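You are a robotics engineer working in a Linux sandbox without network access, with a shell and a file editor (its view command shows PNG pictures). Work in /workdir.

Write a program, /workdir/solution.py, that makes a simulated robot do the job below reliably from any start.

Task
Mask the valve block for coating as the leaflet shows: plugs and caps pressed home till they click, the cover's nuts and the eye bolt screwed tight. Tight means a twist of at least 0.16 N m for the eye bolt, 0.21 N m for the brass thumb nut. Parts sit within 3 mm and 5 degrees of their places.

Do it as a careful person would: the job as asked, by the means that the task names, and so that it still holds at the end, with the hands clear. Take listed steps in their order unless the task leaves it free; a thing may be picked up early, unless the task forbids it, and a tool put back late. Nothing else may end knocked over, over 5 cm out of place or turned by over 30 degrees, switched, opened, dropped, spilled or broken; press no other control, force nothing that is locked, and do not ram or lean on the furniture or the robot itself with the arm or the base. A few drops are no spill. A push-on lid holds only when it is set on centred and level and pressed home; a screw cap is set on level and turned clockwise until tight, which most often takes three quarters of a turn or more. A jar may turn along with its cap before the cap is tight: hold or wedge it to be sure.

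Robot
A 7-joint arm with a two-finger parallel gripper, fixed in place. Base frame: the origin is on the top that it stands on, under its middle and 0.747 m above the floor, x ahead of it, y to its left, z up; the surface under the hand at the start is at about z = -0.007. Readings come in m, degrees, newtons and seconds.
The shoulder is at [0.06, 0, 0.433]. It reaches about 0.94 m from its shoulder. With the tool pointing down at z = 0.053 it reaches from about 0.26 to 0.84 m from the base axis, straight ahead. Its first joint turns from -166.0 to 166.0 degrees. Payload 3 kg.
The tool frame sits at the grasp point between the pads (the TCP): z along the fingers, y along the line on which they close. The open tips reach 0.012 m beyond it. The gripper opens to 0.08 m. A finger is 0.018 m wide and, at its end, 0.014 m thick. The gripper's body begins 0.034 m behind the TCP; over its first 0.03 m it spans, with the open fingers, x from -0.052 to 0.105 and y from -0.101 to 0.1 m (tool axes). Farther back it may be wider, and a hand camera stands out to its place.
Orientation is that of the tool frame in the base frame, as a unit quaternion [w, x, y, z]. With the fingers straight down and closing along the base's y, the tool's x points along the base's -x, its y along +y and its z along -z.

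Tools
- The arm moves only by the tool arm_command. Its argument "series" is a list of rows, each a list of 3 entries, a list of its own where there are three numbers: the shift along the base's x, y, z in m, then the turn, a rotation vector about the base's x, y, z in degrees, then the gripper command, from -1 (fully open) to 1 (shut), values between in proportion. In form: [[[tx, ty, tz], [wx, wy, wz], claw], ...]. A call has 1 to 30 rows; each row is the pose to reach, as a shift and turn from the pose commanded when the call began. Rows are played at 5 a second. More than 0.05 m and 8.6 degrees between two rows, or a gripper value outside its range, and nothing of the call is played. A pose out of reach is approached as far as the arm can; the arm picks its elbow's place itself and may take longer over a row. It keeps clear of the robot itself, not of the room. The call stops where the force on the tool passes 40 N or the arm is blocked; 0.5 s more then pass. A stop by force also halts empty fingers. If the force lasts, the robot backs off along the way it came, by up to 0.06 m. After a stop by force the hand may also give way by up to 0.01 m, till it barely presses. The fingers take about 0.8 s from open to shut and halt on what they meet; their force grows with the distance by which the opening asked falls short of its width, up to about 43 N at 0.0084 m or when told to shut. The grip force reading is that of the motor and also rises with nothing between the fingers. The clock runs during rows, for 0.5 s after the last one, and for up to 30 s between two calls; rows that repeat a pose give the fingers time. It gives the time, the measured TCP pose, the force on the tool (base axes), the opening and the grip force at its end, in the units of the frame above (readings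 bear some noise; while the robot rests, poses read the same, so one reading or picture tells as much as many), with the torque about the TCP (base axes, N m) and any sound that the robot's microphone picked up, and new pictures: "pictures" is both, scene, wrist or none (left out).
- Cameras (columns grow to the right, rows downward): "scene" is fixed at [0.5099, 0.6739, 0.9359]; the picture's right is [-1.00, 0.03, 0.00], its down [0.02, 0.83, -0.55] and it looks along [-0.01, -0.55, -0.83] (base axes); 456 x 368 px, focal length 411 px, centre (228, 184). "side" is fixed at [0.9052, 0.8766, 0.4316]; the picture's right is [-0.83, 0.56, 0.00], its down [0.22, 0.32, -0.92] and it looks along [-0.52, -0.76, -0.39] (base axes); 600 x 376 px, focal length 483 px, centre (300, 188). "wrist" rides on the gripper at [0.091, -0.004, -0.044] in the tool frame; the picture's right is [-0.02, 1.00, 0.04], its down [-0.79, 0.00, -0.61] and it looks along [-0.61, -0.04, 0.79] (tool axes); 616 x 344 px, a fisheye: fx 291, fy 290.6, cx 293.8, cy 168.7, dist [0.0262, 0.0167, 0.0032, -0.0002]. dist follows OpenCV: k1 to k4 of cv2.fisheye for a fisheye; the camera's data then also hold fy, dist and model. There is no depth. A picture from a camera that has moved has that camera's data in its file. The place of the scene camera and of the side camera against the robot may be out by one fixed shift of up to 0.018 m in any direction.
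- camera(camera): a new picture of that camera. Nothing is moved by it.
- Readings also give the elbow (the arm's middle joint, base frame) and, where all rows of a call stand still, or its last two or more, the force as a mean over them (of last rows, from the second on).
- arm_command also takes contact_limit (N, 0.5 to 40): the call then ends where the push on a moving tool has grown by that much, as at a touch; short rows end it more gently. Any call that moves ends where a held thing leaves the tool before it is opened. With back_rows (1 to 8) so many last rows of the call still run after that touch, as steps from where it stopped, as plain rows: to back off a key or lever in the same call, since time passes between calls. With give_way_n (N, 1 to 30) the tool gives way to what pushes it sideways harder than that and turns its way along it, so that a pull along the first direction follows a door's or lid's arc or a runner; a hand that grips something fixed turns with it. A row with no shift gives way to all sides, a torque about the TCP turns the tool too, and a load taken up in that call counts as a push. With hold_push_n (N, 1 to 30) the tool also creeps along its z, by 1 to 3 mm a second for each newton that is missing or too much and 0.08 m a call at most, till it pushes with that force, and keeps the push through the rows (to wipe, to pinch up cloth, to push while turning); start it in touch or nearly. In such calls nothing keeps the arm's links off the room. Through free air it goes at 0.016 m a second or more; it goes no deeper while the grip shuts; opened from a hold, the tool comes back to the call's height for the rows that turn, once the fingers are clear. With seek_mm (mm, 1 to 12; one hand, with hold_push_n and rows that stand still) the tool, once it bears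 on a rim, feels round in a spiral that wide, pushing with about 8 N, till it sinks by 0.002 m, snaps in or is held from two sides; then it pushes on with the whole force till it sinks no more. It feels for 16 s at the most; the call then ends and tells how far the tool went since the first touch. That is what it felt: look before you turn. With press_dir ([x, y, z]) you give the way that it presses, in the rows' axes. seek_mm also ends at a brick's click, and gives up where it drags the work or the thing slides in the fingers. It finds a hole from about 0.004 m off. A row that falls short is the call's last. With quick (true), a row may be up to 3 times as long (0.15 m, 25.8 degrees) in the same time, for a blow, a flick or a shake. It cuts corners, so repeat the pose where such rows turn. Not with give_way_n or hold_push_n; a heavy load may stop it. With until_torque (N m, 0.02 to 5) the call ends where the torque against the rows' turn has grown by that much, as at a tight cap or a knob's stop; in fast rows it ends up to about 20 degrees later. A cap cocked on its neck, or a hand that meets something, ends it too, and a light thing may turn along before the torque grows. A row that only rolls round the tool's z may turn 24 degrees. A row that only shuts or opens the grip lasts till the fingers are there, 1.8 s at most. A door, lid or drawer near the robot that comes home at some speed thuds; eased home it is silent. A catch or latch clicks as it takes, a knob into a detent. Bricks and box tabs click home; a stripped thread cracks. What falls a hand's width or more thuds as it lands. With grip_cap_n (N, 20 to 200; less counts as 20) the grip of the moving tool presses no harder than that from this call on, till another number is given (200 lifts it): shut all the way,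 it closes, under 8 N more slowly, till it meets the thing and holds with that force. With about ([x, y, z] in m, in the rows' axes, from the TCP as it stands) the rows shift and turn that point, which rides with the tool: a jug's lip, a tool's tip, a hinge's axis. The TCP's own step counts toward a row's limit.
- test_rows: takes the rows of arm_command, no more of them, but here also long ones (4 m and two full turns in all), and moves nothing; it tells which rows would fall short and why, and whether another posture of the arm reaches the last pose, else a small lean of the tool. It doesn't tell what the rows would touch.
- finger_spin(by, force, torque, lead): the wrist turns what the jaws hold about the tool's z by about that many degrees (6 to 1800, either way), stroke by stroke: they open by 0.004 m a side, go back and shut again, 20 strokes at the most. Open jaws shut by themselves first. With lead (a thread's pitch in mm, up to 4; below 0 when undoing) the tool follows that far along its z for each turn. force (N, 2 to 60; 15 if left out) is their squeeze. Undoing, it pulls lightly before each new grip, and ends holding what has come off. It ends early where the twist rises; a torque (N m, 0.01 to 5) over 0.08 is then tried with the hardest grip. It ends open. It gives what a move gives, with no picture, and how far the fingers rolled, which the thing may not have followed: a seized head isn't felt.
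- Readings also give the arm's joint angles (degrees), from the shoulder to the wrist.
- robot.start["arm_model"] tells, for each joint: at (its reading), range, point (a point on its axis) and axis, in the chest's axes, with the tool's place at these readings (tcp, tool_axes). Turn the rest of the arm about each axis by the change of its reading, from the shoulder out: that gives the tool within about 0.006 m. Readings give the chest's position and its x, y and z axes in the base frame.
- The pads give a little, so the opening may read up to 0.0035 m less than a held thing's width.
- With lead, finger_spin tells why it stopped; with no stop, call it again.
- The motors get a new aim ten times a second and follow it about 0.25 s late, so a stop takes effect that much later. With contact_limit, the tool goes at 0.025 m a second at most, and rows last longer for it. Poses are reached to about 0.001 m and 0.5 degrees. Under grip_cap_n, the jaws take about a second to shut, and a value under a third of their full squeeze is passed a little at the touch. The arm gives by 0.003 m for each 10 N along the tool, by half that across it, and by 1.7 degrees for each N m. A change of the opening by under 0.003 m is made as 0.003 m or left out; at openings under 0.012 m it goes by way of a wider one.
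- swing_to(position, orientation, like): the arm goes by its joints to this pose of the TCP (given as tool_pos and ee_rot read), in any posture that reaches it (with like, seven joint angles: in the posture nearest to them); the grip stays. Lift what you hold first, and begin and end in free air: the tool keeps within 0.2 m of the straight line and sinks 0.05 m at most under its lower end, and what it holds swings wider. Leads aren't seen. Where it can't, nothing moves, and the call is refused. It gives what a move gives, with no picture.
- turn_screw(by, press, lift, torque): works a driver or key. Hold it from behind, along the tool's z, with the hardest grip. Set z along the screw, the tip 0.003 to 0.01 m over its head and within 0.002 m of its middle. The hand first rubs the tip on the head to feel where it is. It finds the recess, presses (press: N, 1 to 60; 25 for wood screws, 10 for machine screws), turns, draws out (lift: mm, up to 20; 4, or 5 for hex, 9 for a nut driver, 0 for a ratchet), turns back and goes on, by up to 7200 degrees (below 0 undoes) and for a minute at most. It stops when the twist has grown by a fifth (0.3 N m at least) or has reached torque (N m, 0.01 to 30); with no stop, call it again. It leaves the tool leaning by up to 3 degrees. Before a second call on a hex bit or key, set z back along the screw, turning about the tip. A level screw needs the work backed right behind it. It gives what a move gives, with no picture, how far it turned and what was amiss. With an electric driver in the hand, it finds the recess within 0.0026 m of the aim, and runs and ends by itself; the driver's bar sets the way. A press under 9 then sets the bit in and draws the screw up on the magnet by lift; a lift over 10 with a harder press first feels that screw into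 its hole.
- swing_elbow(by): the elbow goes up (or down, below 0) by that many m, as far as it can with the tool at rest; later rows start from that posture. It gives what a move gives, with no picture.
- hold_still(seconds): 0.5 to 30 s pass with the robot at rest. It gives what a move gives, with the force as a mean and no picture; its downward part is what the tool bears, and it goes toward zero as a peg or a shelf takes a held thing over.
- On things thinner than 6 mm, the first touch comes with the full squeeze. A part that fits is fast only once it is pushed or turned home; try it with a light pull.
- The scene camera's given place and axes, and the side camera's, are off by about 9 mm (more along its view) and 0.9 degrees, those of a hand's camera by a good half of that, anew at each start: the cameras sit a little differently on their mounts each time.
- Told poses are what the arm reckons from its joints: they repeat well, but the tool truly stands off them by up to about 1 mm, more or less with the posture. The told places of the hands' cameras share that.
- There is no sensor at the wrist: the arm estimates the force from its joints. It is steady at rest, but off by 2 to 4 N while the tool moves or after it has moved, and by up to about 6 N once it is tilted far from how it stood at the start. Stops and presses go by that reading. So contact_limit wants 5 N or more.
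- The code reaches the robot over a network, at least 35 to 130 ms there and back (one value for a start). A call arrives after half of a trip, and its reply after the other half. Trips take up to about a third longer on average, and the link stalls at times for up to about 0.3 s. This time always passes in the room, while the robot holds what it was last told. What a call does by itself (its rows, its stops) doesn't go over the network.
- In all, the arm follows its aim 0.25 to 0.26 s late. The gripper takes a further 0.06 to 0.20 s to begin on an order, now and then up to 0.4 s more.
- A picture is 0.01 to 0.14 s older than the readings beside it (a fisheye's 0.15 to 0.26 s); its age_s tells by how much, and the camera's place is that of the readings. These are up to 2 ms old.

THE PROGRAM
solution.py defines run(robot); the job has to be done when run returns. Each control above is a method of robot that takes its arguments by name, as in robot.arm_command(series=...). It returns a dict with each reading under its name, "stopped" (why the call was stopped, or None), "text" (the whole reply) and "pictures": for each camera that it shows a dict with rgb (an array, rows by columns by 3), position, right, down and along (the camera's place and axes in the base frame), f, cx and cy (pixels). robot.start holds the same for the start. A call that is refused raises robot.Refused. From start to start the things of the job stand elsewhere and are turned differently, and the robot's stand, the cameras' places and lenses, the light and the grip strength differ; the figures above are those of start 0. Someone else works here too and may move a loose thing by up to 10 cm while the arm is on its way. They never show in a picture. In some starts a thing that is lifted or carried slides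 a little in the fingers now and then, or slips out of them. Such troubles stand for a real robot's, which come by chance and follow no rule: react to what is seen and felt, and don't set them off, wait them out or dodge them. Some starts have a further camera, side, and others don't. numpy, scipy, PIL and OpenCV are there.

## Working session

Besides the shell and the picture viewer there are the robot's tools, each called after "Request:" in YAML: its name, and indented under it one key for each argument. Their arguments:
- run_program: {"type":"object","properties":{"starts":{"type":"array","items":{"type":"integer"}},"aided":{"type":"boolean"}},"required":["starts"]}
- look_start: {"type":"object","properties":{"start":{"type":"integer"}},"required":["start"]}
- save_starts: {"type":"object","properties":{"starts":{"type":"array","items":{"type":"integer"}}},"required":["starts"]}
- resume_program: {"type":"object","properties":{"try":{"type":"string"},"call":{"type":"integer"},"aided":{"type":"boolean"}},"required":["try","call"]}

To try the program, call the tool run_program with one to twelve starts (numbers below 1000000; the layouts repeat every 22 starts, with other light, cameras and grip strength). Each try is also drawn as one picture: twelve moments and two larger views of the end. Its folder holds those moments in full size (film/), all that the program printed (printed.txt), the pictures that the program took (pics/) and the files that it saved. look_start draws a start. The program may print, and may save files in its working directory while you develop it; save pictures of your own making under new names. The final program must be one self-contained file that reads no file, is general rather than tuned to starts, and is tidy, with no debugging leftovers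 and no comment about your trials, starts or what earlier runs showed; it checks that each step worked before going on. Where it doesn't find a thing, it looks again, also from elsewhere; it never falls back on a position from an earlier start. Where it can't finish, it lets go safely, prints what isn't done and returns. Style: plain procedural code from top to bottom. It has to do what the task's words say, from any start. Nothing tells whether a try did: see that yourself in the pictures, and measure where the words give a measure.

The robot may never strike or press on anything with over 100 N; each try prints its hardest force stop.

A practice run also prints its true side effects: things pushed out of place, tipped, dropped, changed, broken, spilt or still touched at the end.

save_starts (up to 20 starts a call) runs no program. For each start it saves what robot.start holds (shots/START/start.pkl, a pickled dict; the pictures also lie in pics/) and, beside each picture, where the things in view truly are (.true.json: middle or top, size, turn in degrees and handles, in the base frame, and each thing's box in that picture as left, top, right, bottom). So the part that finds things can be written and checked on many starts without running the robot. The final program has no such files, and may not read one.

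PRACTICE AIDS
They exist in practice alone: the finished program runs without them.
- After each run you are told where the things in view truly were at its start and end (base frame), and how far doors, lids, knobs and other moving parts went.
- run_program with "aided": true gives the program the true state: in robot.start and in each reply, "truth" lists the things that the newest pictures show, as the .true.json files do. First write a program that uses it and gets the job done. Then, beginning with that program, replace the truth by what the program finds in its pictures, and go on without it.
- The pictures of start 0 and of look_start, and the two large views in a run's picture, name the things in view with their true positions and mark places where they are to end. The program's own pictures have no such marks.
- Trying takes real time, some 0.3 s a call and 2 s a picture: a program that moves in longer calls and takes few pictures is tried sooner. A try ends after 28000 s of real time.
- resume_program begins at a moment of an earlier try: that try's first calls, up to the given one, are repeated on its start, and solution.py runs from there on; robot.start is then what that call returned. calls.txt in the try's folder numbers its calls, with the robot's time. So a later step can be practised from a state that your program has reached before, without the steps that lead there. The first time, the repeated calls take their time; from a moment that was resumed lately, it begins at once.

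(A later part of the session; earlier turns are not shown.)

```bash
cd /workdir && cat src/d_space.py src/e_moves.py src/f_block.py
```

```text
# ---------------------------------------------------------------- free space

WIDE_OPEN = 0.03
WALL_GAP = 0.14


def padded(solid, by):
    return Record(T=solid.T, half=solid.half + by)


def extend_room(job, points):
    """Walls are taken to be at least WALL_GAP beyond the hull of all that is known to be in the room."""
    job.room = ConvexHull(np.vstack([job.room.points, np.reshape(points, (-1, 3))[:, :2]]))


def depth_inside(hull, points):
    return -(points[..., :2] @ hull.equations[:, :2].T + hull.equations[:, 2]).max(-1)


def wall_distance(job, points):
    return WALL_GAP + depth_inside(job.room, points)


def furniture(job):
    """The large things that both the arm and the hand have to keep clear of."""
    solids = [padded(solid, 0.001) for solid in STAND]
    if job.leaflet is None:
        return solids + [box(pose(), (-1, -1, 0), (1.2, 1, 0.29))]
    solids += [block_body(job), padded(job.leaflet, 0.015)]
    return solids + ([padded(job.holder, 0.003)] if job.holder else [])


def obstacles(job, without=None):
    """All boxes that the hand has to keep clear of."""
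    if job.leaflet is None:
        return furniture(job)
    parts = [solid for part in job.parts if part is not without and part is not job.held
             for solid in part_boxes(job, part)]
    return furniture(job) + block_fittings(job) + parts


def hand_clearance(job, T, opening, solids):
    """How far the hand stays from the boxes, and all but its fingers from the bench and the walls."""
    fingers = to_base(T, finger_skin(opening))
    body = to_base(T, HAND_SKIN)
    least = min(WIDE_OPEN, body[:, 2].min() - job.bench, wall_distance(job, body[::7]).min())
    for points, reach, spare in ((fingers, 0.04 + opening / 2, 0), (body, 0.13, 0.001)):
        middle, lowest = points.mean(0), points[:, 2].min()
        for solid in solids + [COLUMN]:
            top = solid.T[2, 3] + np.abs(solid.T[2, :3]) @ solid.half
            if top > lowest - least - spare and box_distance(solid, middle) < reach + least:
                near = points[points[:, 2] <= top + least + spare]
                least = min(least, box_distance(solid, near).min() - spare)
                if least < -0.01:
                    return least
    return least


def arm_clearance(job, q):
    _, middles, radii = arm_chain(q)
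    gaps = [box_distance(solid, middles) - radii for solid in furniture(job)]
    gaps += [middles[:, 2] - radii - job.bench - 0.025, wall_distance(job, middles) - radii + 0.015,
             (box_distance(COLUMN, middles) - radii)[4:]]
    return min(WIDE_OPEN, np.concatenate(gaps).min())


def clearance(job, q, solids):
    """The least gap that the arm, the hand and what it holds leave in a posture."""
    T = arm_chain(q)[0]
    gaps = [arm_clearance(job, q), hand_clearance(job, T, job.opening, solids), T[2, 3] - 0.016 - job.bench]
    if job.held:
        load = to_base(T @ job.in_hand, np.vstack(shape(job, job.held.kind))[::3])
        gaps += [load[:, 2].min() - job.bench] + [box_distance(solid, load).min() for solid in solids]
    return min(gaps)


def reachable(job, poses, costs):
    """Yields those of the poses that the arm reaches, each with its best posture, the cheapest first."""
    index, q = postures(job, poses)
    cost = np.asarray(costs)[index] + strain(job, q)
    tried = np.zeros(len(poses), int)
    for k in np.argsort(cost):
        if tried[index[k]] < 4:
            tried[index[k]] += 1
            if arm_clearance(job, q[k]) > 0.008:
                tried[index[k]] = 4
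                yield Record(index=index[k], T=poses[index[k]], q=q[k], cost=cost[k])


def leg_is_clear(job, a, b, solids):
    """Whether the joints can go straight from a to b; gaps may be as narrow as at the leg's ends."""
    ends = [(arm_chain(q)[0][:3, 3], clearance(job, q, solids)) for q in (a, b)]
    count = int(np.abs(b - a) @ [0.8, 0.8, 0.7, 0.6, 0.25, 0.25, 0.15]) + 3
    for share in sorted(np.linspace(0, 1, count)[1:-1], key=lambda s: s * 7 % 1):
        q = a + share * (b - a)
        at = arm_chain(q)[0][:3, 3]
        needed = min([0.02] + [gap - 0.002 + 0.1 * length(at - end) for end, gap in ends])
        if clearance(job, q, solids) < needed:
            return False
    return True


def waypoints(job, ends):
    """Postures by which the arm may get from one end to the other: lifted, drawn back, or tucked in."""
    stops, places = [], [arm_chain(q)[0] for q in ends]
    for q, T in zip(ends, places):
        outward, inward = unit(T[:3, 3] * [1, 1, 0]), job.middle + UP * 0.2 - T[:3, 3]
        stops += [raised(job, q, by) for by in (
            UP * 0.05, UP * 0.1, UP * 0.18, UP * 0.28, -0.06 * T[:3, 2], -0.15 * T[:3, 2], inward / 2, inward,
            0.06 * outward + 0.03 * UP, 0.14 * outward + 0.1 * UP, 0.2 * outward + 0.25 * UP)]
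    azimuths = np.linspace(bearing(places[0][:, 3]), bearing(places[1][:, 3]), 3)
    return stops + [np.array([azimuth, 5, 0, 135, 0, 40, q7])
                    for azimuth in azimuths for q7 in np.linspace(ends[0][6], ends[1][6], 3)]


def shortest_way(job, stops, solids):
    """The stops along the shortest chain of clear legs from the first stop to the second, or None."""
    lengths = length(stops[:, None] - stops) + 25
    clear = np.zeros(lengths.shape, bool)
    while True:
        before = dijkstra(lengths, indices=1, return_predecessors=True)[1]
        if before[0] < 0:
            return None
        chain = [0]
        while chain[-1] != 1:
            chain.append(before[chain[-1]])
        for a, b in zip(chain, chain[1:]):
            clear[a, b] = clear[a, b] or leg_is_clear(job, stops[a], stops[b], solids)
            if not clear[a, b]:
                lengths[a, b] = lengths[b, a] = 0
                break
        else:
            return list(stops[chain[1:]])


def route(job, goal):
    """Postures that lead from the present one to `goal` through free space, or None."""
    solids, ends = obstacles(job), [job.q, goal]
    if leg_is_clear(job, *ends, solids):
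        return [goal]
    planned = waypoints(job, ends)
    scattered = np.repeat(planned + 8 * ends, 3, 0)
    scattered = np.clip(job.chance.normal(scattered, 12), job.limits[:, 0] + 5, job.limits[:, 1] - 5)
    for stops in (planned, planned + [q for q in scattered if q[3] > 40]):
        way = shortest_way(job, np.array(ends + [q for q in stops if clearance(job, q, solids) > 0.012]), solids)
        if way:
            return way
    return None


# ---------------------------------------------------------------- moving and looking

def take_readings(job, reply):
    w, x, y, z = reply['ee_rot']
    job.tool = pose(Rotation.from_quat([x, y, z, w]).as_matrix(), reply['tool_pos'])
    job.q, job.opening = np.array(reply['joint angles'], float), reply['opening']
    job.squeeze, job.twist = reply['gripper_force'], reply['wrist_torque'][2]


def call(job, control, aim=None, **arguments):
    """Works one control of the robot and takes over its readings; `aim` is the pose that it commands."""
    try:
        reply = getattr(job.robot, control)(**arguments)
    except job.robot.Refused as refusal:
        raise Trouble(f'the robot refused {control}: {refusal}') from refusal
    take_readings(job, reply)
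    job.aim = job.tool if reply['stopped'] or 'hold_push_n' in arguments else job.aim if aim is None else aim
    job.clicked = job.clicked or any(word in str(reply.get('heard')) for word in ('snap', 'click'))
    return reply


def move(job, T, step=0.02, **options):
    """Takes the tool straight to a pose, with at most that step in each row."""
    shift, spin = T[:3, 3] - job.aim[:3, 3], turn_vector(T[:3, :3] @ job.aim[:3, :3].T)
    count = min(int(max(length(shift) / step, length(spin) / 6)) + 1, 30)
    rows = [[(k / count * shift).tolist(), (k / count * spin).tolist(), job.claw] for k in range(1, count + 1)]
    return call(job, 'arm_command', T, series=rows, **options)


def move_freely(job, T, step=0.02):
    reply = move(job, T, step)
    if reply['stopped'] or length(T[:3, 3] - job.tool[:3, 3]) > 0.004:
        raise Trouble(f'a move ended short: {reply["stopped"]}')


def stay(job, rows, **options):
    return call(job, 'arm_command', series=[[[0, 0, 0], [0, 0, 0], job.claw]] * rows, **options)


def set_fingers(job, opening, force=200):
    job.claw = float(np.clip(1 - 2 * opening / FULL_OPENING, -1, 1))
    return stay(job, 2, grip_cap_n=force)


def swing(job, q, T=None):
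    """Takes the joints straight to a posture, in parts where they turn far or the tool would swing wide."""
    line = np.array([arm_chain(job.q + share * (q - job.q))[0][:3, 3] for share in np.linspace(0, 1, 9)])
    wide = length(line - np.linspace(line[0], line[-1], 9)).max() > 0.14
    if wide or line[:, 2].min() < line[[0, -1], 2].min() - 0.035 or np.abs(q - job.q).max() > 130:
        swing(job, (job.q + q) / 2)
        return swing(job, q, T)
    T = arm_chain(q)[0] if T is None else T
    x, y, z, w = Rotation.from_matrix(T[:3, :3]).as_quat().tolist()
    try:
        reply = call(job, 'swing_to', T, position=T[:3, 3].tolist(), orientation=[w, x, y, z], like=q.tolist())
    except Trouble:
        if np.abs(q - job.q).max() < 25:
            raise
        swing(job, (job.q + q) / 2)
        return swing(job, q, T)
    if reply['stopped']:
        raise Trouble(f'a swing ended short: {reply["stopped"]}')


def travel(job, T, q):
    """Takes the tool through free space to a pose, in the posture q."""
    stops = route(job, q)
    if stops is None:
        raise Trouble('no free way leads there')
    for stop in stops[:-1]:
        swing(job, stop)
    swing(job, q, T)


def look(job):
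    """A picture from the hand camera, once the arm has come to rest."""
    call(job, 'hold_still', seconds=0.5)
    view = make_view(job.robot.camera(camera='wrist')['pictures']['wrist'])
    view.T = view.told @ job.camera_fix
    blank_hand(view, job.mount @ job.camera_fix, job.opening, 5 if job.calibrated else 25)
    return view


def in_sight(eye, point, solids):
    line = point + unit(eye - point) * np.arange(0.012, length(eye - point), 0.006)[:, None]
    return all(box_distance(solid, line).min() > 0.004 for solid in solids)


def look_at(job, point, distance, sides=UP, facing=None):
    """Looks at a point from about that far and, as nearly as the arm can, from one of the given sides."""
    mount, solids = job.mount @ job.camera_fix, obstacles(job)
    heading, pitch, lean, rise, far = (v.ravel() for v in np.meshgrid(
        np.arange(0, 360, 20.0), [-60, -40, -20, 0, 20], [-20, 0, 20], [-0.2, 0.05], [1, 1.4, 2], indexing='ij'))
    R = tool_turn(heading, pitch, lean)
    sight = np.einsum('nij,nj->ni', R @ mount[:3, :3], unit(np.c_[0 * rise, rise, 0 * rise + 1]))
    eyes = point - sight * distance * far[:, None]
    poses = pose(R, eyes - R @ mount[:3, 3])
    astray = angle_between(-sight[:, None], np.reshape(sides, (-1, 3))).min(1)
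    costs = (astray / 25) ** 2 + 3 * (far - 1) + np.abs(lean) / 150
    if facing is not None:
        costs += (wrapped(heading - facing) / 40) ** 2
    chosen = np.argsort(costs)[:600]
    screens = [solid for solid in (job.leaflet, job.holder, *STAND) if solid]
    for way in reachable(job, poses[chosen], costs[chosen]):
        if in_sight(eyes[chosen[way.index]], point, screens) and clearance(job, way.q, solids) > 0.02:
            travel(job, way.T, way.q)
            return look(job)
    raise Trouble('there is no place to look from')


# ---------------------------------------------------------------- the valve block

# The block's frame lies in the middle of its top, x along it and away from the flange.
# All sizes of the kit are for a block 0.26 m long; job.size tells how much larger this one is.
BLOCK = np.array([0.26, 0.119, 0.0389])
HOLES = [('red', 0.0463, 0, 0.0100), ('red', 0.1124, 0, 0.0100),
         ('blue', 0.0132, 0, 0.0071), ('blue', 0.0463, 0.0389, 0.0071), ('blue', 0.0793, -0.0389, 0.0071),
         ('green', 0.0793, 0, 0.005), ('green', 0.0463, -0.0389, 0.005),
         ('eye bolt', -0.0296, 0.0038, 0.0045),
         ('open', -0.0296, -0.0408, 0.0071), ('open', 0.0793, 0.0389, 0.0071)]
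STUDS = [('cap', x, y, 0.004, 0.0198) for x in (0.0132, 0.1123) for y in (0.0408, -0.0408)]
STUDS += [('nut', -0.0975, y, 0.003, 0.0303) for y in (0.035, -0.035)]
FLANGE = ((-0.119, -0.0486, 0), (-0.0755, 0.0486, 0.0039))
# The kinds of part in the leaflet's order, each with the height of its lower end when set in and when home.
ORDER = {'red': (-0.009, -0.0112), 'blue': (-0.009, -0.0112), 'green': (-0.009, -0.0112), 'cap': (0.003, 0),
         'cover': (0.005, 0.005), 'nut': (0.026, 0.018), 'eye bolt': (-0.0035, -0.012)}
TIGHT = {'nut': 0.21, 'eye bolt': 0.16}


def list_seats():
    """The places of the parts in their order; `rim` is the height at which a part that misses is stopped."""
    places = [(kind, x, y, 0, number) for number, (kind, x, y, _) in enumerate(HOLES)]
    places += [(kind, x, y, top, None) for kind, x, y, _, top in STUDS]
    places += [('cover', STUDS[-1][1], 0, STUDS[-1][4], None)]
    return [Record(kind=kind, at=np.array([x, y, ORDER[kind][0]]), rim=rim, hole=hole)
            for wanted in ORDER for kind, x, y, rim, hole in places if kind == wanted]


def pattern_sum(image, offsets, step):
    """For each cell of a level grid, the mean of the image at the given offsets from it."""
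    cells = np.round(offsets[:, :2] / step).astype(int)
    pad = np.abs(cells).max()
    padded, (rows, columns) = np.pad(image, pad), image.shape
    return sum(padded[pad + y:pad + y + rows, pad + x:pad + x + columns] for x, y in cells) / len(cells)


def find_block(view, middle, reach):
    """The block as a grey slab with its pattern of dark holes: (score, pose, size)."""
    step = 0.003
    grid = level_grid(middle, reach, step)
    log, weight = from_above(view, grid)
    seen = weight > 0
    if seen.mean() < 0.05:
        return 0, pose(), 1
    light, blue = log.mean(-1), blurred(log[..., 2] - log[..., 0], 1)
    dark = seen * np.clip((blurred(light, 3.5) - blurred(light, 1)) / 0.2, 0, 1)
    grey = seen * np.clip((blue - np.percentile(blue[seen], 25) - 0.06) / 0.12, 0, 1)
    holes = np.array([[x, y, 0] for _, x, y, _ in HOLES])
    plain = np.array([[x, y, 0] for x in (-0.058, -0.008) for y in (-0.04, -0.02, 0.02, 0.04)])
    rim = np.array([[x, y, 0] for x in (-1, -0.5, 0, 0.5, 1) for y in (-1, 0, 1) if abs(x) == 1 or y])
    layers = ((dark, holes), (dark, plain), (grey, rim * [0.118, 0.05, 0]), (grey, rim * [0.155, 0.085, 0]))
    best = (0, pose(), 1)
    for size in (0.94, 0.98, 1.02, 1.06, 1.1):
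        for yaw in np.arange(0, 360, 3):
            R = turn('z', yaw)
            spots, flat, inside, outside = (pattern_sum(image, size * at @ R.T, step) for image, at in layers)
            score = (spots - flat) * np.maximum(inside - outside, 0)
            if score.max() > best[0]:
                best = (score.max(), pose(R, grid.reshape(-1, 3)[score.argmax()]), size)
    return best


def peak_offsets(strength):
    """The place (in cells, interpolated) and height of the highest value in each row."""
    rows = np.arange(len(strength))
    at = strength[:, 1:-1].argmax(1) + 1
    before, top, after = (strength[rows, at + k] for k in (-1, 0, 1))
    return at + np.clip(0.5 * (before - after) / np.minimum(before - 2 * top + after, -1e-9), -1, 1), top


def measure_hole(view, middle, radius, search):
    """The middle of a dark round hole in a level face near `middle`, or None where none is seen."""
    pixel = length(middle - view.T[:3, 3]) / view.focal[0]
    light, spokes = np.sqrt(view.rgb.mean(-1)), circle(1, 40)
    if sample(view.free, project(view, middle + spokes * radius * 1.2)).min() < 0.99:
        return None
    trials = level_grid(middle, search, max(pixel * 0.7, search / 10)).reshape(-1, 1, 3)
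    outside, inside = (sample(light, project(view, trials + spokes[::2] * (radius + k * pixel))) for k in (1.2, -1.2))
    middle = trials[np.tanh(outside - inside).mean(1).argmax(), 0]
    across = np.arange(-12, 13) * pixel / 4
    for _ in range(2):
        profiles = sample(light, project(view, middle + spokes[:, None] * (radius + across)[:, None]))
        at, slope = peak_offsets(ndimage.gaussian_filter1d(profiles, 2.5, axis=1, order=1))
        found = across[0] + at * pixel / 4
        design, weight = np.c_[spokes[:, :2], np.ones(len(spokes))], np.clip(slope / 0.06, 0.01, 1)
        misfit = np.zeros(len(spokes))
        for _ in range(5):
            w = weight / (1 + (misfit / (0.5 * pixel)) ** 2)
            fit = np.linalg.lstsq(design * w[:, None], found * w, rcond=None)[0]
            misfit = design @ fit - found
        middle = middle + [fit[0], fit[1], 0]
    round_enough = np.mean((np.abs(misfit) < 0.7 * pixel) & (slope > 0.025)) > 0.7
    return middle if round_enough and abs(fit[2]) < 0.06 * radius + 0.6 * pixel else None


def sight_holes(job, view, search, block=None):
    """The empty holes that a view shows: rows of (x, y, z in the block's frame, column, row)."""
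    block = job.block if block is None else block
    rows = []
    for number, (_, x, y, radius) in enumerate(HOLES):
        if number not in job.filled:
            middle = measure_hole(view, to_base(block, job.size * np.array([x, y, 0])), job.size * radius, search)
            if middle is not None:
                rows.append(np.r_[x, y, 0, project(view, middle)])
    return np.reshape(rows, (-1, 5))


def calibrate(job, views):
    """Finds from the holes sighted in several views where the block stands, how large it is, and
    how the hand camera truly sits. Gives the typical misfit in pixels."""
    def adopt(p):
        job.camera_fix = pose(turn_by(p[:3]), p[3:6] / 1000)
        job.block, job.size = pose(turn('z', p[6]), p[7:10] / 1000), p[10] / 100
        job.bench = job.block[2, 3] - job.size * BLOCK[2]
        for view in views:
            view.T = view.told @ job.camera_fix

    def misfits(p):
        adopt(p)
        seen = [(project(view, to_base(job.block, job.size * view.holes[:, :3])) - view.holes[:, 3:]).ravel()
                for view in views]
        expected = np.r_[p[:3] / 0.6, p[3:6] / 5, (job.bench + 0.005) / 0.008, (job.size - 1.02) / 0.08]
        return np.concatenate(seen + [0.2 * expected])

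    start = np.r_[turn_vector(job.camera_fix[:3, :3]), 1000 * job.camera_fix[:3, 3],
                  bearing(job.block[:, 0]), 1000 * job.block[:3, 3], 100 * job.size]
    fit = least_squares(misfits, start, loss='soft_l1', f_scale=0.4)
    fit = least_squares(misfits, fit.x, loss='cauchy', f_scale=0.5)
    return np.median(np.abs(misfits(fit.x)))


def block_body(job):
    return box(job.block, job.size * BLOCK * [-0.5, -0.5, -1], job.size * BLOCK * [0.5, 0.5, 0])


def block_fittings(job):
    """Boxes around the studs and the flange."""
    corners = [((x - radius, y - radius, 0), (x + radius, y + radius, top)) for _, x, y, radius, top in STUDS]
    return [box(job.block, *job.size * np.array(pair)) for pair in corners + [FLANGE]]
```

```bash
cd /workdir && cat src/g_around.py src/h_parts.py src/i_fit.py
```

```text
# ---------------------------------------------------------------- the leaflet and the parts' holder

LEAFLET = np.array([0.40, 0.295])
LEAFLET_SLOPE = 55
HOLDER = np.array([0.164, 0.091, 0.021])


def polish(score, start, steps, rounds=200):
    """The values near `start` with the highest score, and that score."""
    start, steps = np.array(start, float), np.array(steps, float)
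    simplex = np.vstack([np.zeros(len(start)), np.eye(len(start))])
    fit = minimize(lambda p: -score(start + p * steps), simplex[0], method='Nelder-Mead',
                   options=dict(initial_simplex=simplex, maxfev=rounds, xatol=0.03, fatol=np.inf))
    return start + fit.x * steps, -fit.fun


def find_leaflet(job, views):
    """The leaflet as a light, sloping card on the darker bench: (score, the space that it takes)."""
    maps = [np.dstack([blurred(cv2.dilate(view.log[..., 1:].mean(-1), np.ones((3, 3))), 1.5) * view.free,
                       view.free]) for view in views]
    edge = [(x, 0, 0, -1) for x in np.linspace(-0.46, 0.46, 8)]
    edge += [(x, y, 2 * x, 0) for x in (-0.5, 0.5) for y in (0.06, 0.17, 0.3, 0.5)]
    edge = np.array(edge)

    def contrast(x, y, yaw, size, band):
        flat = edge[:, :2] * LEAFLET * size + np.array([-band, band])[:, None, None] * edge[:, 2:]
        points = flat @ (turn('z', yaw) @ turn('x', LEAFLET_SLOPE))[:, :2].T
        points = points + np.stack([x, y, 0 * x + job.bench], -1)[..., None, None, :]
        total, count = 0, 0.5
        for view, image in zip(views, maps):
            light, free = np.moveaxis(sample(image, project(view, points)), -1, 0)
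            seen = free.min(-2) > 0.99
            total = total + seen * np.tanh((light[..., 0, :] - light[..., 1, :]) / 0.7)
            count = count + seen
        sides = (total / count).reshape(np.shape(x) + (4, 4)).mean(-1)
        return (sides.mean(-1) + sides.min(-1)) / 2

    x, y, _ = level_grid(to_base(job.block, (0, 0.15, 0)), 0.4, 0.02).reshape(-1, 3).T
    trials = [(bearing(job.block[:, 0]) + yaw, size) for yaw in range(-72, 73, 6) for size in (0.98, 1.07, 1.16)]
    scores = np.array([contrast(x, y, yaw, size, 0.02) for yaw, size in trials])
    k, i = np.unravel_index(scores.argmax(), scores.shape)
    found = [x[i], y[i], *trials[k]]
    for band in (0.016, 0.008):
        found, score = polish(lambda p: contrast(*p, band), found, [0.008, 0.008, 2, 0.03])
    width, height = LEAFLET * found[3]
    face = pose(turn('z', found[2]) @ turn('x', LEAFLET_SLOPE), (found[0], found[1], job.bench))
    return score, box(face, (-width / 2, 0, -0.12), (width / 2, height, 0))


def hidden_by(view, solids, grow):
    return outline_mask(view, [box_skin(solid, 0.05) for solid in solids
                               if angle_between(view.T[:3, 2], solid.T[:3, 3] - view.T[:3, 3]) < 85], grow)


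def edge_slopes(view, grid, free):
    """How the picture's colour changes over a level grid: the products xx, xy, yy and a weight."""
    pixels = project(view, grid)
    log, weight = from_above(view, grid)
    log = blurred(log + 1.5 * tint(log), 0.7)
    gy, gx = np.gradient(log, axis=(0, 1))
    weight = np.sqrt(weight) * grown(sample(free, pixels) > 0.99, -2)
    return (gx * gx).mean(-1), (gx * gy).mean(-1), (gy * gy).mean(-1), weight


def find_holder(job, views):
    """The wooden holder, on any of its faces, by the four edges of its top: (score, its box)."""
    step, yaws = 0.003, np.arange(0, 180, 3)
    frees = [view.free * ~hidden_by(view, [block_body(job), job.leaflet, STAND[0]], 2) for view in views]
    best = (0, None)
    for order in ((0, 1, 2), (0, 2, 1), (1, 2, 0)):
        long, wide, high = job.size * HOLDER[list(order)]
        grid = level_grid(np.r_[to_base(job.block, (0.12, 0, 0))[:2], job.bench + high], 0.45, step)
        slopes = [edge_slopes(view, grid, free) for view, free in zip(views, frees)]
        weights = sum(slope[3] for slope in slopes) + 0.5
        edges = {}
        for yaw in yaws:
            c, s = np.float32(turn('z', yaw)[:2, 0])
            edges[yaw] = 0.1 / weights
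            for xx, xy, yy, weight in slopes:
                across = c * c * xx + 2 * c * s * xy + s * s * yy
                edges[yaw] += weight / weights * across / (across + 8 * (xx + yy - across) + 0.025 ** 2)
        along = np.linspace(-0.44, 0.44, 12)[:, None]
        for yaw in yaws:
            x, y, _ = turn('z', yaw).T
            sides = [pattern_sum(edges[yaw], end * long * x + along[::2] * wide * y, step) for end in (-0.5, 0.5)]
            sides += [pattern_sum(edges[(yaw + 90) % 180], end * wide * y + along * long * x, step)
                      for end in (-0.5, 0.5)]
            score = (sides[0] * sides[1]) ** 0.2 * (sides[2] * sides[3]) ** 0.3
            if score.max() > best[0]:
                top = pose(turn('z', yaw), grid.reshape(-1, 3)[score.argmax()])
                best = (score.max(), box(top, (-long / 2, -wide / 2, -high), (long / 2, wide / 2, 0)))
    return best


# ---------------------------------------------------------------- the parts

def lathe(*rings):
    """A convex round piece from its rings, each as radius and height in mm."""
    return np.vstack([circle(radius, 24) + UP * height for radius, height in rings]) / 1000


def plug(colour, tip, stem, flange, lying):
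    pieces = [lathe((tip, 0), (stem - 0.4, 3), (stem, 12)), lathe((flange, 12), (flange, 15)),
              lathe((5.5, 15), (5.5, 33))]
    return Record(colour=colour, pieces=pieces, tilts=lying + (0, 180))


def ring_pieces(radius, thickness, height):
    section = circle(thickness, 10) + [radius, 0, 0]
    return [(np.vstack([section @ turn('y', a), section @ turn('y', a + 20)]) + UP * height) / 1000
            for a in range(0, 360, 20)]


# A part's frame has z along its axis as fitted, from its lowest point. It can rest at the given
# tilts of that axis from the upright; it then leans about its x.
KINDS = {
    'red': plug('red', 6.5, 9.3, 12.5, (90, 111, 72)),
    'blue': plug('blue', 4.2, 6.5, 9.5, (102.5, 72)),
    'green': plug('green', 2.2, 4.4, 7.5, (96, 72)),
    'cap': Record(colour='yellow', tilts=(90, 0, 180), pieces=[lathe((7.7, 0), (7.7, 23.3), (6, 25))]),
    'nut': Record(colour='yellow', tilts=(0, 90, 180),
                  pieces=[lathe((8, 0), (8, 5)), lathe((12.6, 5), (12.6, 17))]),
    'eye bolt': Record(colour='grey', tilts=(101,), pieces=[
        lathe((3.4, 0), (3.4, 12)), lathe((9.5, 12), (9.5, 16)), *ring_pieces(12.3, 4.2, 32.5)]),
    'cover': Record(colour='grey', tilts=(0,),
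                    pieces=[box_skin(box(pose(), (-0.022, -0.05, 0), (0.022, 0.05, 0.013)), 0.02)]),
}
HUES = {'red': (1.0, -0.2), 'blue': (-0.42, 0.47), 'green': (-0.54, -0.47), 'yellow': (0.28, -1.08),
        'grey': (0.04, 0.01)}
# The areas in square mm that the parts may show to a camera. From afar, a nut passes for a cap.
AREAS = {'red': (280, 1400), 'blue': (120, 900), 'green': (110, 900), 'cap': (130, 1300),
         'eye bolt': (300, 1600), 'cover': (2200, 6500)}
SURROUND = np.vstack([circle(0.06), circle(0.08)])


def shape(job, kind):
    return [job.size * piece for piece in KINDS[kind].pieces]


def height_of(job, kind):
    return np.vstack(shape(job, kind))[:, 2].max()


def part_boxes(job, part):
    if part.T is None:
        reach = 0.056 if part.kind == 'cover' else 0.028 if part.kind == 'eye bolt' else 0.017
        return [box(pose(at=part.at), (-reach, -reach, -0.01), (reach, reach, 0.018))]
    pieces = shape(job, part.kind)
    pieces = pieces[:2] + [np.vstack(pieces[2:])] if len(pieces) > 3 else pieces
    return [box(part.T, piece.min(0), piece.max(0)) for piece in pieces]


def hue_of(log):
    """Red and blue against green."""
    return log[..., ::2] - log[..., 1:2]


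def colour_share(job, hue, colour, ground):
    """About 1 where a hue is that colour's, and 0 or less where it is the ground's or another part's."""
    own = np.array(job.hues[colour])
    others = [ground] + [other for name, other in job.hues.items() if name != colour]
    return np.min([(hue - other) @ (own - other) / length(own - other) ** 2 for other in others], 0)


def learn_ground(job, views):
    """The hues of the bench and of the block in this light."""
    rim = to_base(job.block, circle(1, 60) * [0.19, 0.12, 0] - UP * BLOCK[2])
    top = to_base(job.block, circle(1, 30) * [0.06, 0.05, 0])
    for name, points in (('bench', rim), ('grey', top)):
        seen = [hue_of(sample(view.log, project(view, points)))[sample(view.free, project(view, points)) > 0.99]
                for view in views]
        job.hues[name] = np.median(np.vstack(seen), 0)


def floor_under(job, point):
    """The height of the face that a thing at this point would lie on."""
    for solid in (block_body(job), job.holder):
        if solid and np.all(np.abs(to_local(solid.T, point)[:2]) < solid.half[:2]):
            return solid.T[2, 3] + solid.half[2]
    return job.bench


def spot_parts(job, view, free):
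    """Patches of the parts' colours and sizes in a view: (kind, middle, hue)."""
    hue, found = hue_of(view.log), []
    masks = {colour: colour_share(job, hue, colour, job.hues['bench']) > 0.5 for colour in HUES}
    coloured = masks['red'] | masks['blue'] | masks['green'] | masks['yellow']
    masks['grey'] = grown(grown(masks['grey'] & ~grown(coloured, 2), 2), -2)
    on_block = hidden_by(view, [block_body(job), *block_fittings(job)], 2)
    ground = (length(hue - job.hues['bench']) < 0.17) | on_block | hidden_by(view, [job.holder], 2)
    inner = grown(np.pad(free[1:-1, 1:-1], 1), -1)
    for colour, mask in masks.items():
        mask = mask & free & ~on_block if colour == 'grey' else mask & free
        count, labels, stats, middles = cv2.connectedComponentsWithStats(mask.astype(np.uint8))
        cut = np.bincount(labels[~inner], minlength=count)
        compact = length(stats[:, 2:4]) ** 2 < 9 * stats[:, 4]
        for i in np.flatnonzero((stats[:, 4] > 20) & (cut < 4) & compact):
            for level in (job.block[2, 3], job.holder.T[2, 3] + job.holder.half[2], job.bench):
                at = on_level(view, middles[i], level + 0.01)
                if floor_under(job, at) >= level - 1e-6:
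                    break
            area = stats[i, 4] * (1000 * length(view.T[:3, 3] - at) / view.focal[0] / job.size) ** 2
            kinds = [kind for kind, (least, most) in AREAS.items()
                     if KINDS[kind].colour == colour and least < area < most]
            if kinds and well_seen(view, at):
                around = sample(np.float32(np.dstack([ground & free, free])), project(view, at + SURROUND))
                if around[:, 0].sum() > 0.6 * around[:, 1].sum():
                    found.append((kinds[0], at, np.median(hue[labels == i], 0)))
    return found


def well_seen(view, point):
    sight = view.T[:3, 3] - point
    return length(sight) < 0.72 and angle_between(sight, UP) < 58 and length(point[:2]) < 1.02


def update_parts(job, view):
    """Notes where a view shows loose parts, and forgets those that it shows to be gone."""
    fitted = [solid for part in job.parts if part.seat or part is job.held for solid in part_boxes(job, part)]
    free = (view.free > 0.5) & ~hidden_by(view, [job.leaflet, *STAND[:3]] + [padded(b, 0.002) for b in fitted], 3)
    unseen = [part for part in job.parts if not part.seat and part is not job.held]
    for kind, at, hue in spot_parts(job, view, free):
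        alike = [part for part in unseen if length((part.at - at)[:2]) < 0.022
                 and (part.kind == kind or (part.kind, kind) == ('nut', 'cap'))]
        if alike:
            part = min(alike, key=lambda other: length(other.at - at))
            unseen = [other for other in unseen if other is not part]
            if part.T is None or length((part.at - at)[:2]) > 0.012:
                part.at, part.T = (part.at + at) / 2, None
            part.trust = min(part.trust + 1, 4)
        else:
            job.parts.append(Record(kind=kind, at=at, T=None, hue=hue, trust=1, seat=None,
                                    misses=0, failures=0, turned=0))
    screens = [block_body(job), job.holder]
    for part in unseen:
        reach = 0.06 if part.kind == 'cover' else 0.03
        whole = sample(np.float32(free), project(view, part.at + circle(reach, 12))).min() > 0.99
        if whole and well_seen(view, part.at) and in_sight(view.T[:3, 3], part.at, screens):
            part.trust -= 1
    job.parts = [part for part in job.parts if part.trust > 0]


# ---------------------------------------------------------------- a part's pose from its outline

def close_up(view, middle, reach, half=110):
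    """The part of a view around a point, as a camera without distortion would take it."""
    sight = middle - view.T[:3, 3]
    crop = Record(T=pose(turn_onto(view.T[:3, 2], sight) @ view.T[:3, :3], view.T[:3, 3]), fisheye=None,
                  focal=np.full(2, half * length(sight) / reach), centre=np.full(2, half - 0.5))
    pixels = np.stack(np.meshgrid(np.arange(2 * half), np.arange(2 * half)), -1)
    source = project(view, view.T[:3, 3] + rays(crop, pixels))
    crop.rgb, crop.log = sample(view.rgb, source), sample(view.log, source)
    crop.free = sample(view.free, source) > 0.99
    return crop


def part_crop(job, view, kind, middle):
    """A close-up with a vote for each pixel: 1 where it shows such a part, -1 where it does not."""
    colour = KINDS[kind].colour
    crop = close_up(view, middle, {'cover': 0.085, 'eye bolt': 0.045}.get(kind, 0.033))
    for solid in (block_body(job), job.holder):
        sides = np.trunc(np.clip(to_local(solid.T, [middle, view.T[:3, 3]]) / solid.half, -1, 1))
        if sides[0].any() and (colour == 'grey' or not np.any(sides[0] * sides[1] > 0)):
            crop.free &= ~hidden_by(crop, [solid], 2)
    hue = hue_of(crop.log)
    if crop.free.mean() < 0.1:
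        share = np.zeros(crop.free.shape)
    elif colour == 'grey':
        share = grey_share(job, crop, kind)
    else:
        share = colour_share(job, hue, colour, job.hues['bench'])
        share /= np.clip(np.percentile(share[crop.free], 97), 0.8, 2)
    crop.votes = np.float32(np.clip((share - 0.42) * 6, -1, 1) * crop.free)
    return crop


def grey_share(job, crop, kind):
    """How much each pixel differs from the ground around it, towards grey or, for metal, in light."""
    hue, light = hue_of(crop.log), crop.log.mean(-1)
    ground = np.median(hue[crop.free], 0)
    share = colour_share(job, hue, 'grey', ground)
    share /= np.clip(np.percentile(share[crop.free], 97 if kind == 'eye bolt' else 92), 0.6, 2)
    if kind == 'eye bolt':
        share += 0.5 * np.clip(light - np.median(light[crop.free]), -1, 0.6)
    return share


def silhouette(crop, pieces, T):
    local = to_local(crop.T, to_base(T, np.vstack(pieces)))
    pixels = np.round(16 * (crop.centre + crop.focal * local[:, :2] / local[:, 2:])).astype(np.int32)
    mask = np.zeros(crop.free.shape, np.uint8)
    for corners in np.split(pixels, np.cumsum([len(piece) for piece in pieces])[:-1]):
        cv2.fillConvexPoly(mask, cv2.convexHull(corners), 1, shift=4)
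    return mask


def overlap(crops, pieces, T):
    """How well the outline at a pose agrees with the votes, from 0 to 1."""
    common, joint = 0, 1.0
    for crop in crops:
        mask = silhouette(crop, pieces, T)
        yes, no = np.array(cv2.mean(crop.split_votes, mask)[:2]) * cv2.countNonZero(mask)
        common, joint = common + yes, joint + crop.all_for + no
    return common / joint


def keep_patch(crop, middle):
    """Drops the votes for all but the large patch nearest to a point; gives that patch's middle pixel."""
    count, labels, stats, middles = cv2.connectedComponentsWithStats(np.uint8(grown(crop.votes > 0, 3)))
    away = length(middles - project(crop, middle))
    best = np.argmax(np.r_[0.1, stats[1:, 4] / (1 + (away[1:] / 40) ** 2)])
    crop.votes[(labels != best) & (crop.votes > 0)] = 0
    crop.split_votes = np.dstack([np.maximum(crop.votes, 0), np.maximum(-crop.votes, 0)])
    crop.all_for = crop.split_votes[..., 0].sum()
    return middles[best]


def resting_pose(job, kind, x, y, yaw, tilt, floor):
    """The pose of a part that rests on a floor with its middle over x, y."""
    R = turn('z', yaw) @ turn('x', tilt)
    middle = R[:, 2] * height_of(job, kind) / 2
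    return pose(R, (x - middle[0], y - middle[1], floor - (np.vstack(shape(job, kind)) @ R[2]).min()))


def middle_of(job, kind, T):
    return to_base(T, UP * height_of(job, kind) / 2)


def fit_resting(job, views, kind, near):
    """The ways in which a part may rest near a point, or stand in an open seat: a list of (overlap, pose)."""
    pieces, floor = shape(job, kind), floor_under(job, near)
    crops = [part_crop(job, view, kind, near) for view in views]
    pixels = [keep_patch(crop, near) for crop in crops]
    seen = on_level(crops[0], pixels[0], floor + 0.009)
    starts = []
    for tilt in KINDS[kind].tilts:
        span = 180 if kind == 'cover' else 360 if tilt % 180 else 1
        trials = []
        for yaw in range(0, span, 10):
            T = resting_pose(job, kind, seen[0], seen[1], yaw, tilt, floor)
            rows, columns = np.nonzero(silhouette(crops[0], pieces, T))
            if len(rows):
                x, y, _ = 2 * seen - on_level(crops[0], [columns.mean(), rows.mean()], seen[2])
                trials.append((overlap(crops, pieces, resting_pose(job, kind, x, y, yaw, tilt, floor)), x, y, yaw, tilt))
        trials.sort(reverse=True)
        starts += trials[:1] + [trial for trial in trials if abs(wrapped(trial[3] - trials[0][3])) > 120][:1]
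    fits = []
    for _, x, y, yaw, tilt in sorted(starts, reverse=True)[:4]:
        found, score = polish(lambda p: overlap(crops, pieces, resting_pose(job, kind, *p, tilt, floor)),
                              [x, y, yaw], [0.001, 0.001, 5], 90)
        fits.append((score, resting_pose(job, kind, *found, tilt, floor)))
    for seat in job.seats:
        T = seat_pose(job, seat)
        if seat.kind == kind and length((T[:3, 3] - near)[:2]) < 0.015:
            showing = [np.maximum(piece, [-1, -1, job.block[2, 3] - T[2, 3]]) for piece in pieces]
            fits.append((overlap(crops, showing, T) + 0.04, T))
    return fits or [(0, pose(at=near))]


def outline_match(crop, mask):
    """The share of a mask's outline along which a close-up shows an edge."""
    my, mx = np.gradient(blurred(np.float32(mask), 1))
    rim = (np.hypot(mx, my) > 0.2) & crop.free
    nx, ny = unit(np.c_[mx[rim], my[rim]]).T[..., None]
    gy, gx = (slope[rim] for slope in np.gradient(blurred(crop.log, 1.5), axis=(0, 1)))
    across, along = length(gx * nx + gy * ny) ** 2, length(gx * ny - gy * nx) ** 2
    return np.sum(across / (across + 3 * along + 0.03 ** 2)) / (len(across) + 10)


def refit(job, view, kind, placed, steps):
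    """The best overlap and its three values p, for a part that is at about placed(p = 0).
    The overlap is None where most of the part is hidden."""
    middle, pieces = middle_of(job, kind, placed(np.zeros(3))), shape(job, kind)
    crop = part_crop(job, view, kind, middle)
    if np.mean(crop.free[silhouette(crop, pieces, placed(np.zeros(3))) > 0]) < 0.5:
        return None, np.zeros(3)
    keep_patch(crop, middle)
    found, score = polish(lambda p: overlap([crop], pieces, placed(p)), np.zeros(3), steps, 90)
    return score, found
```

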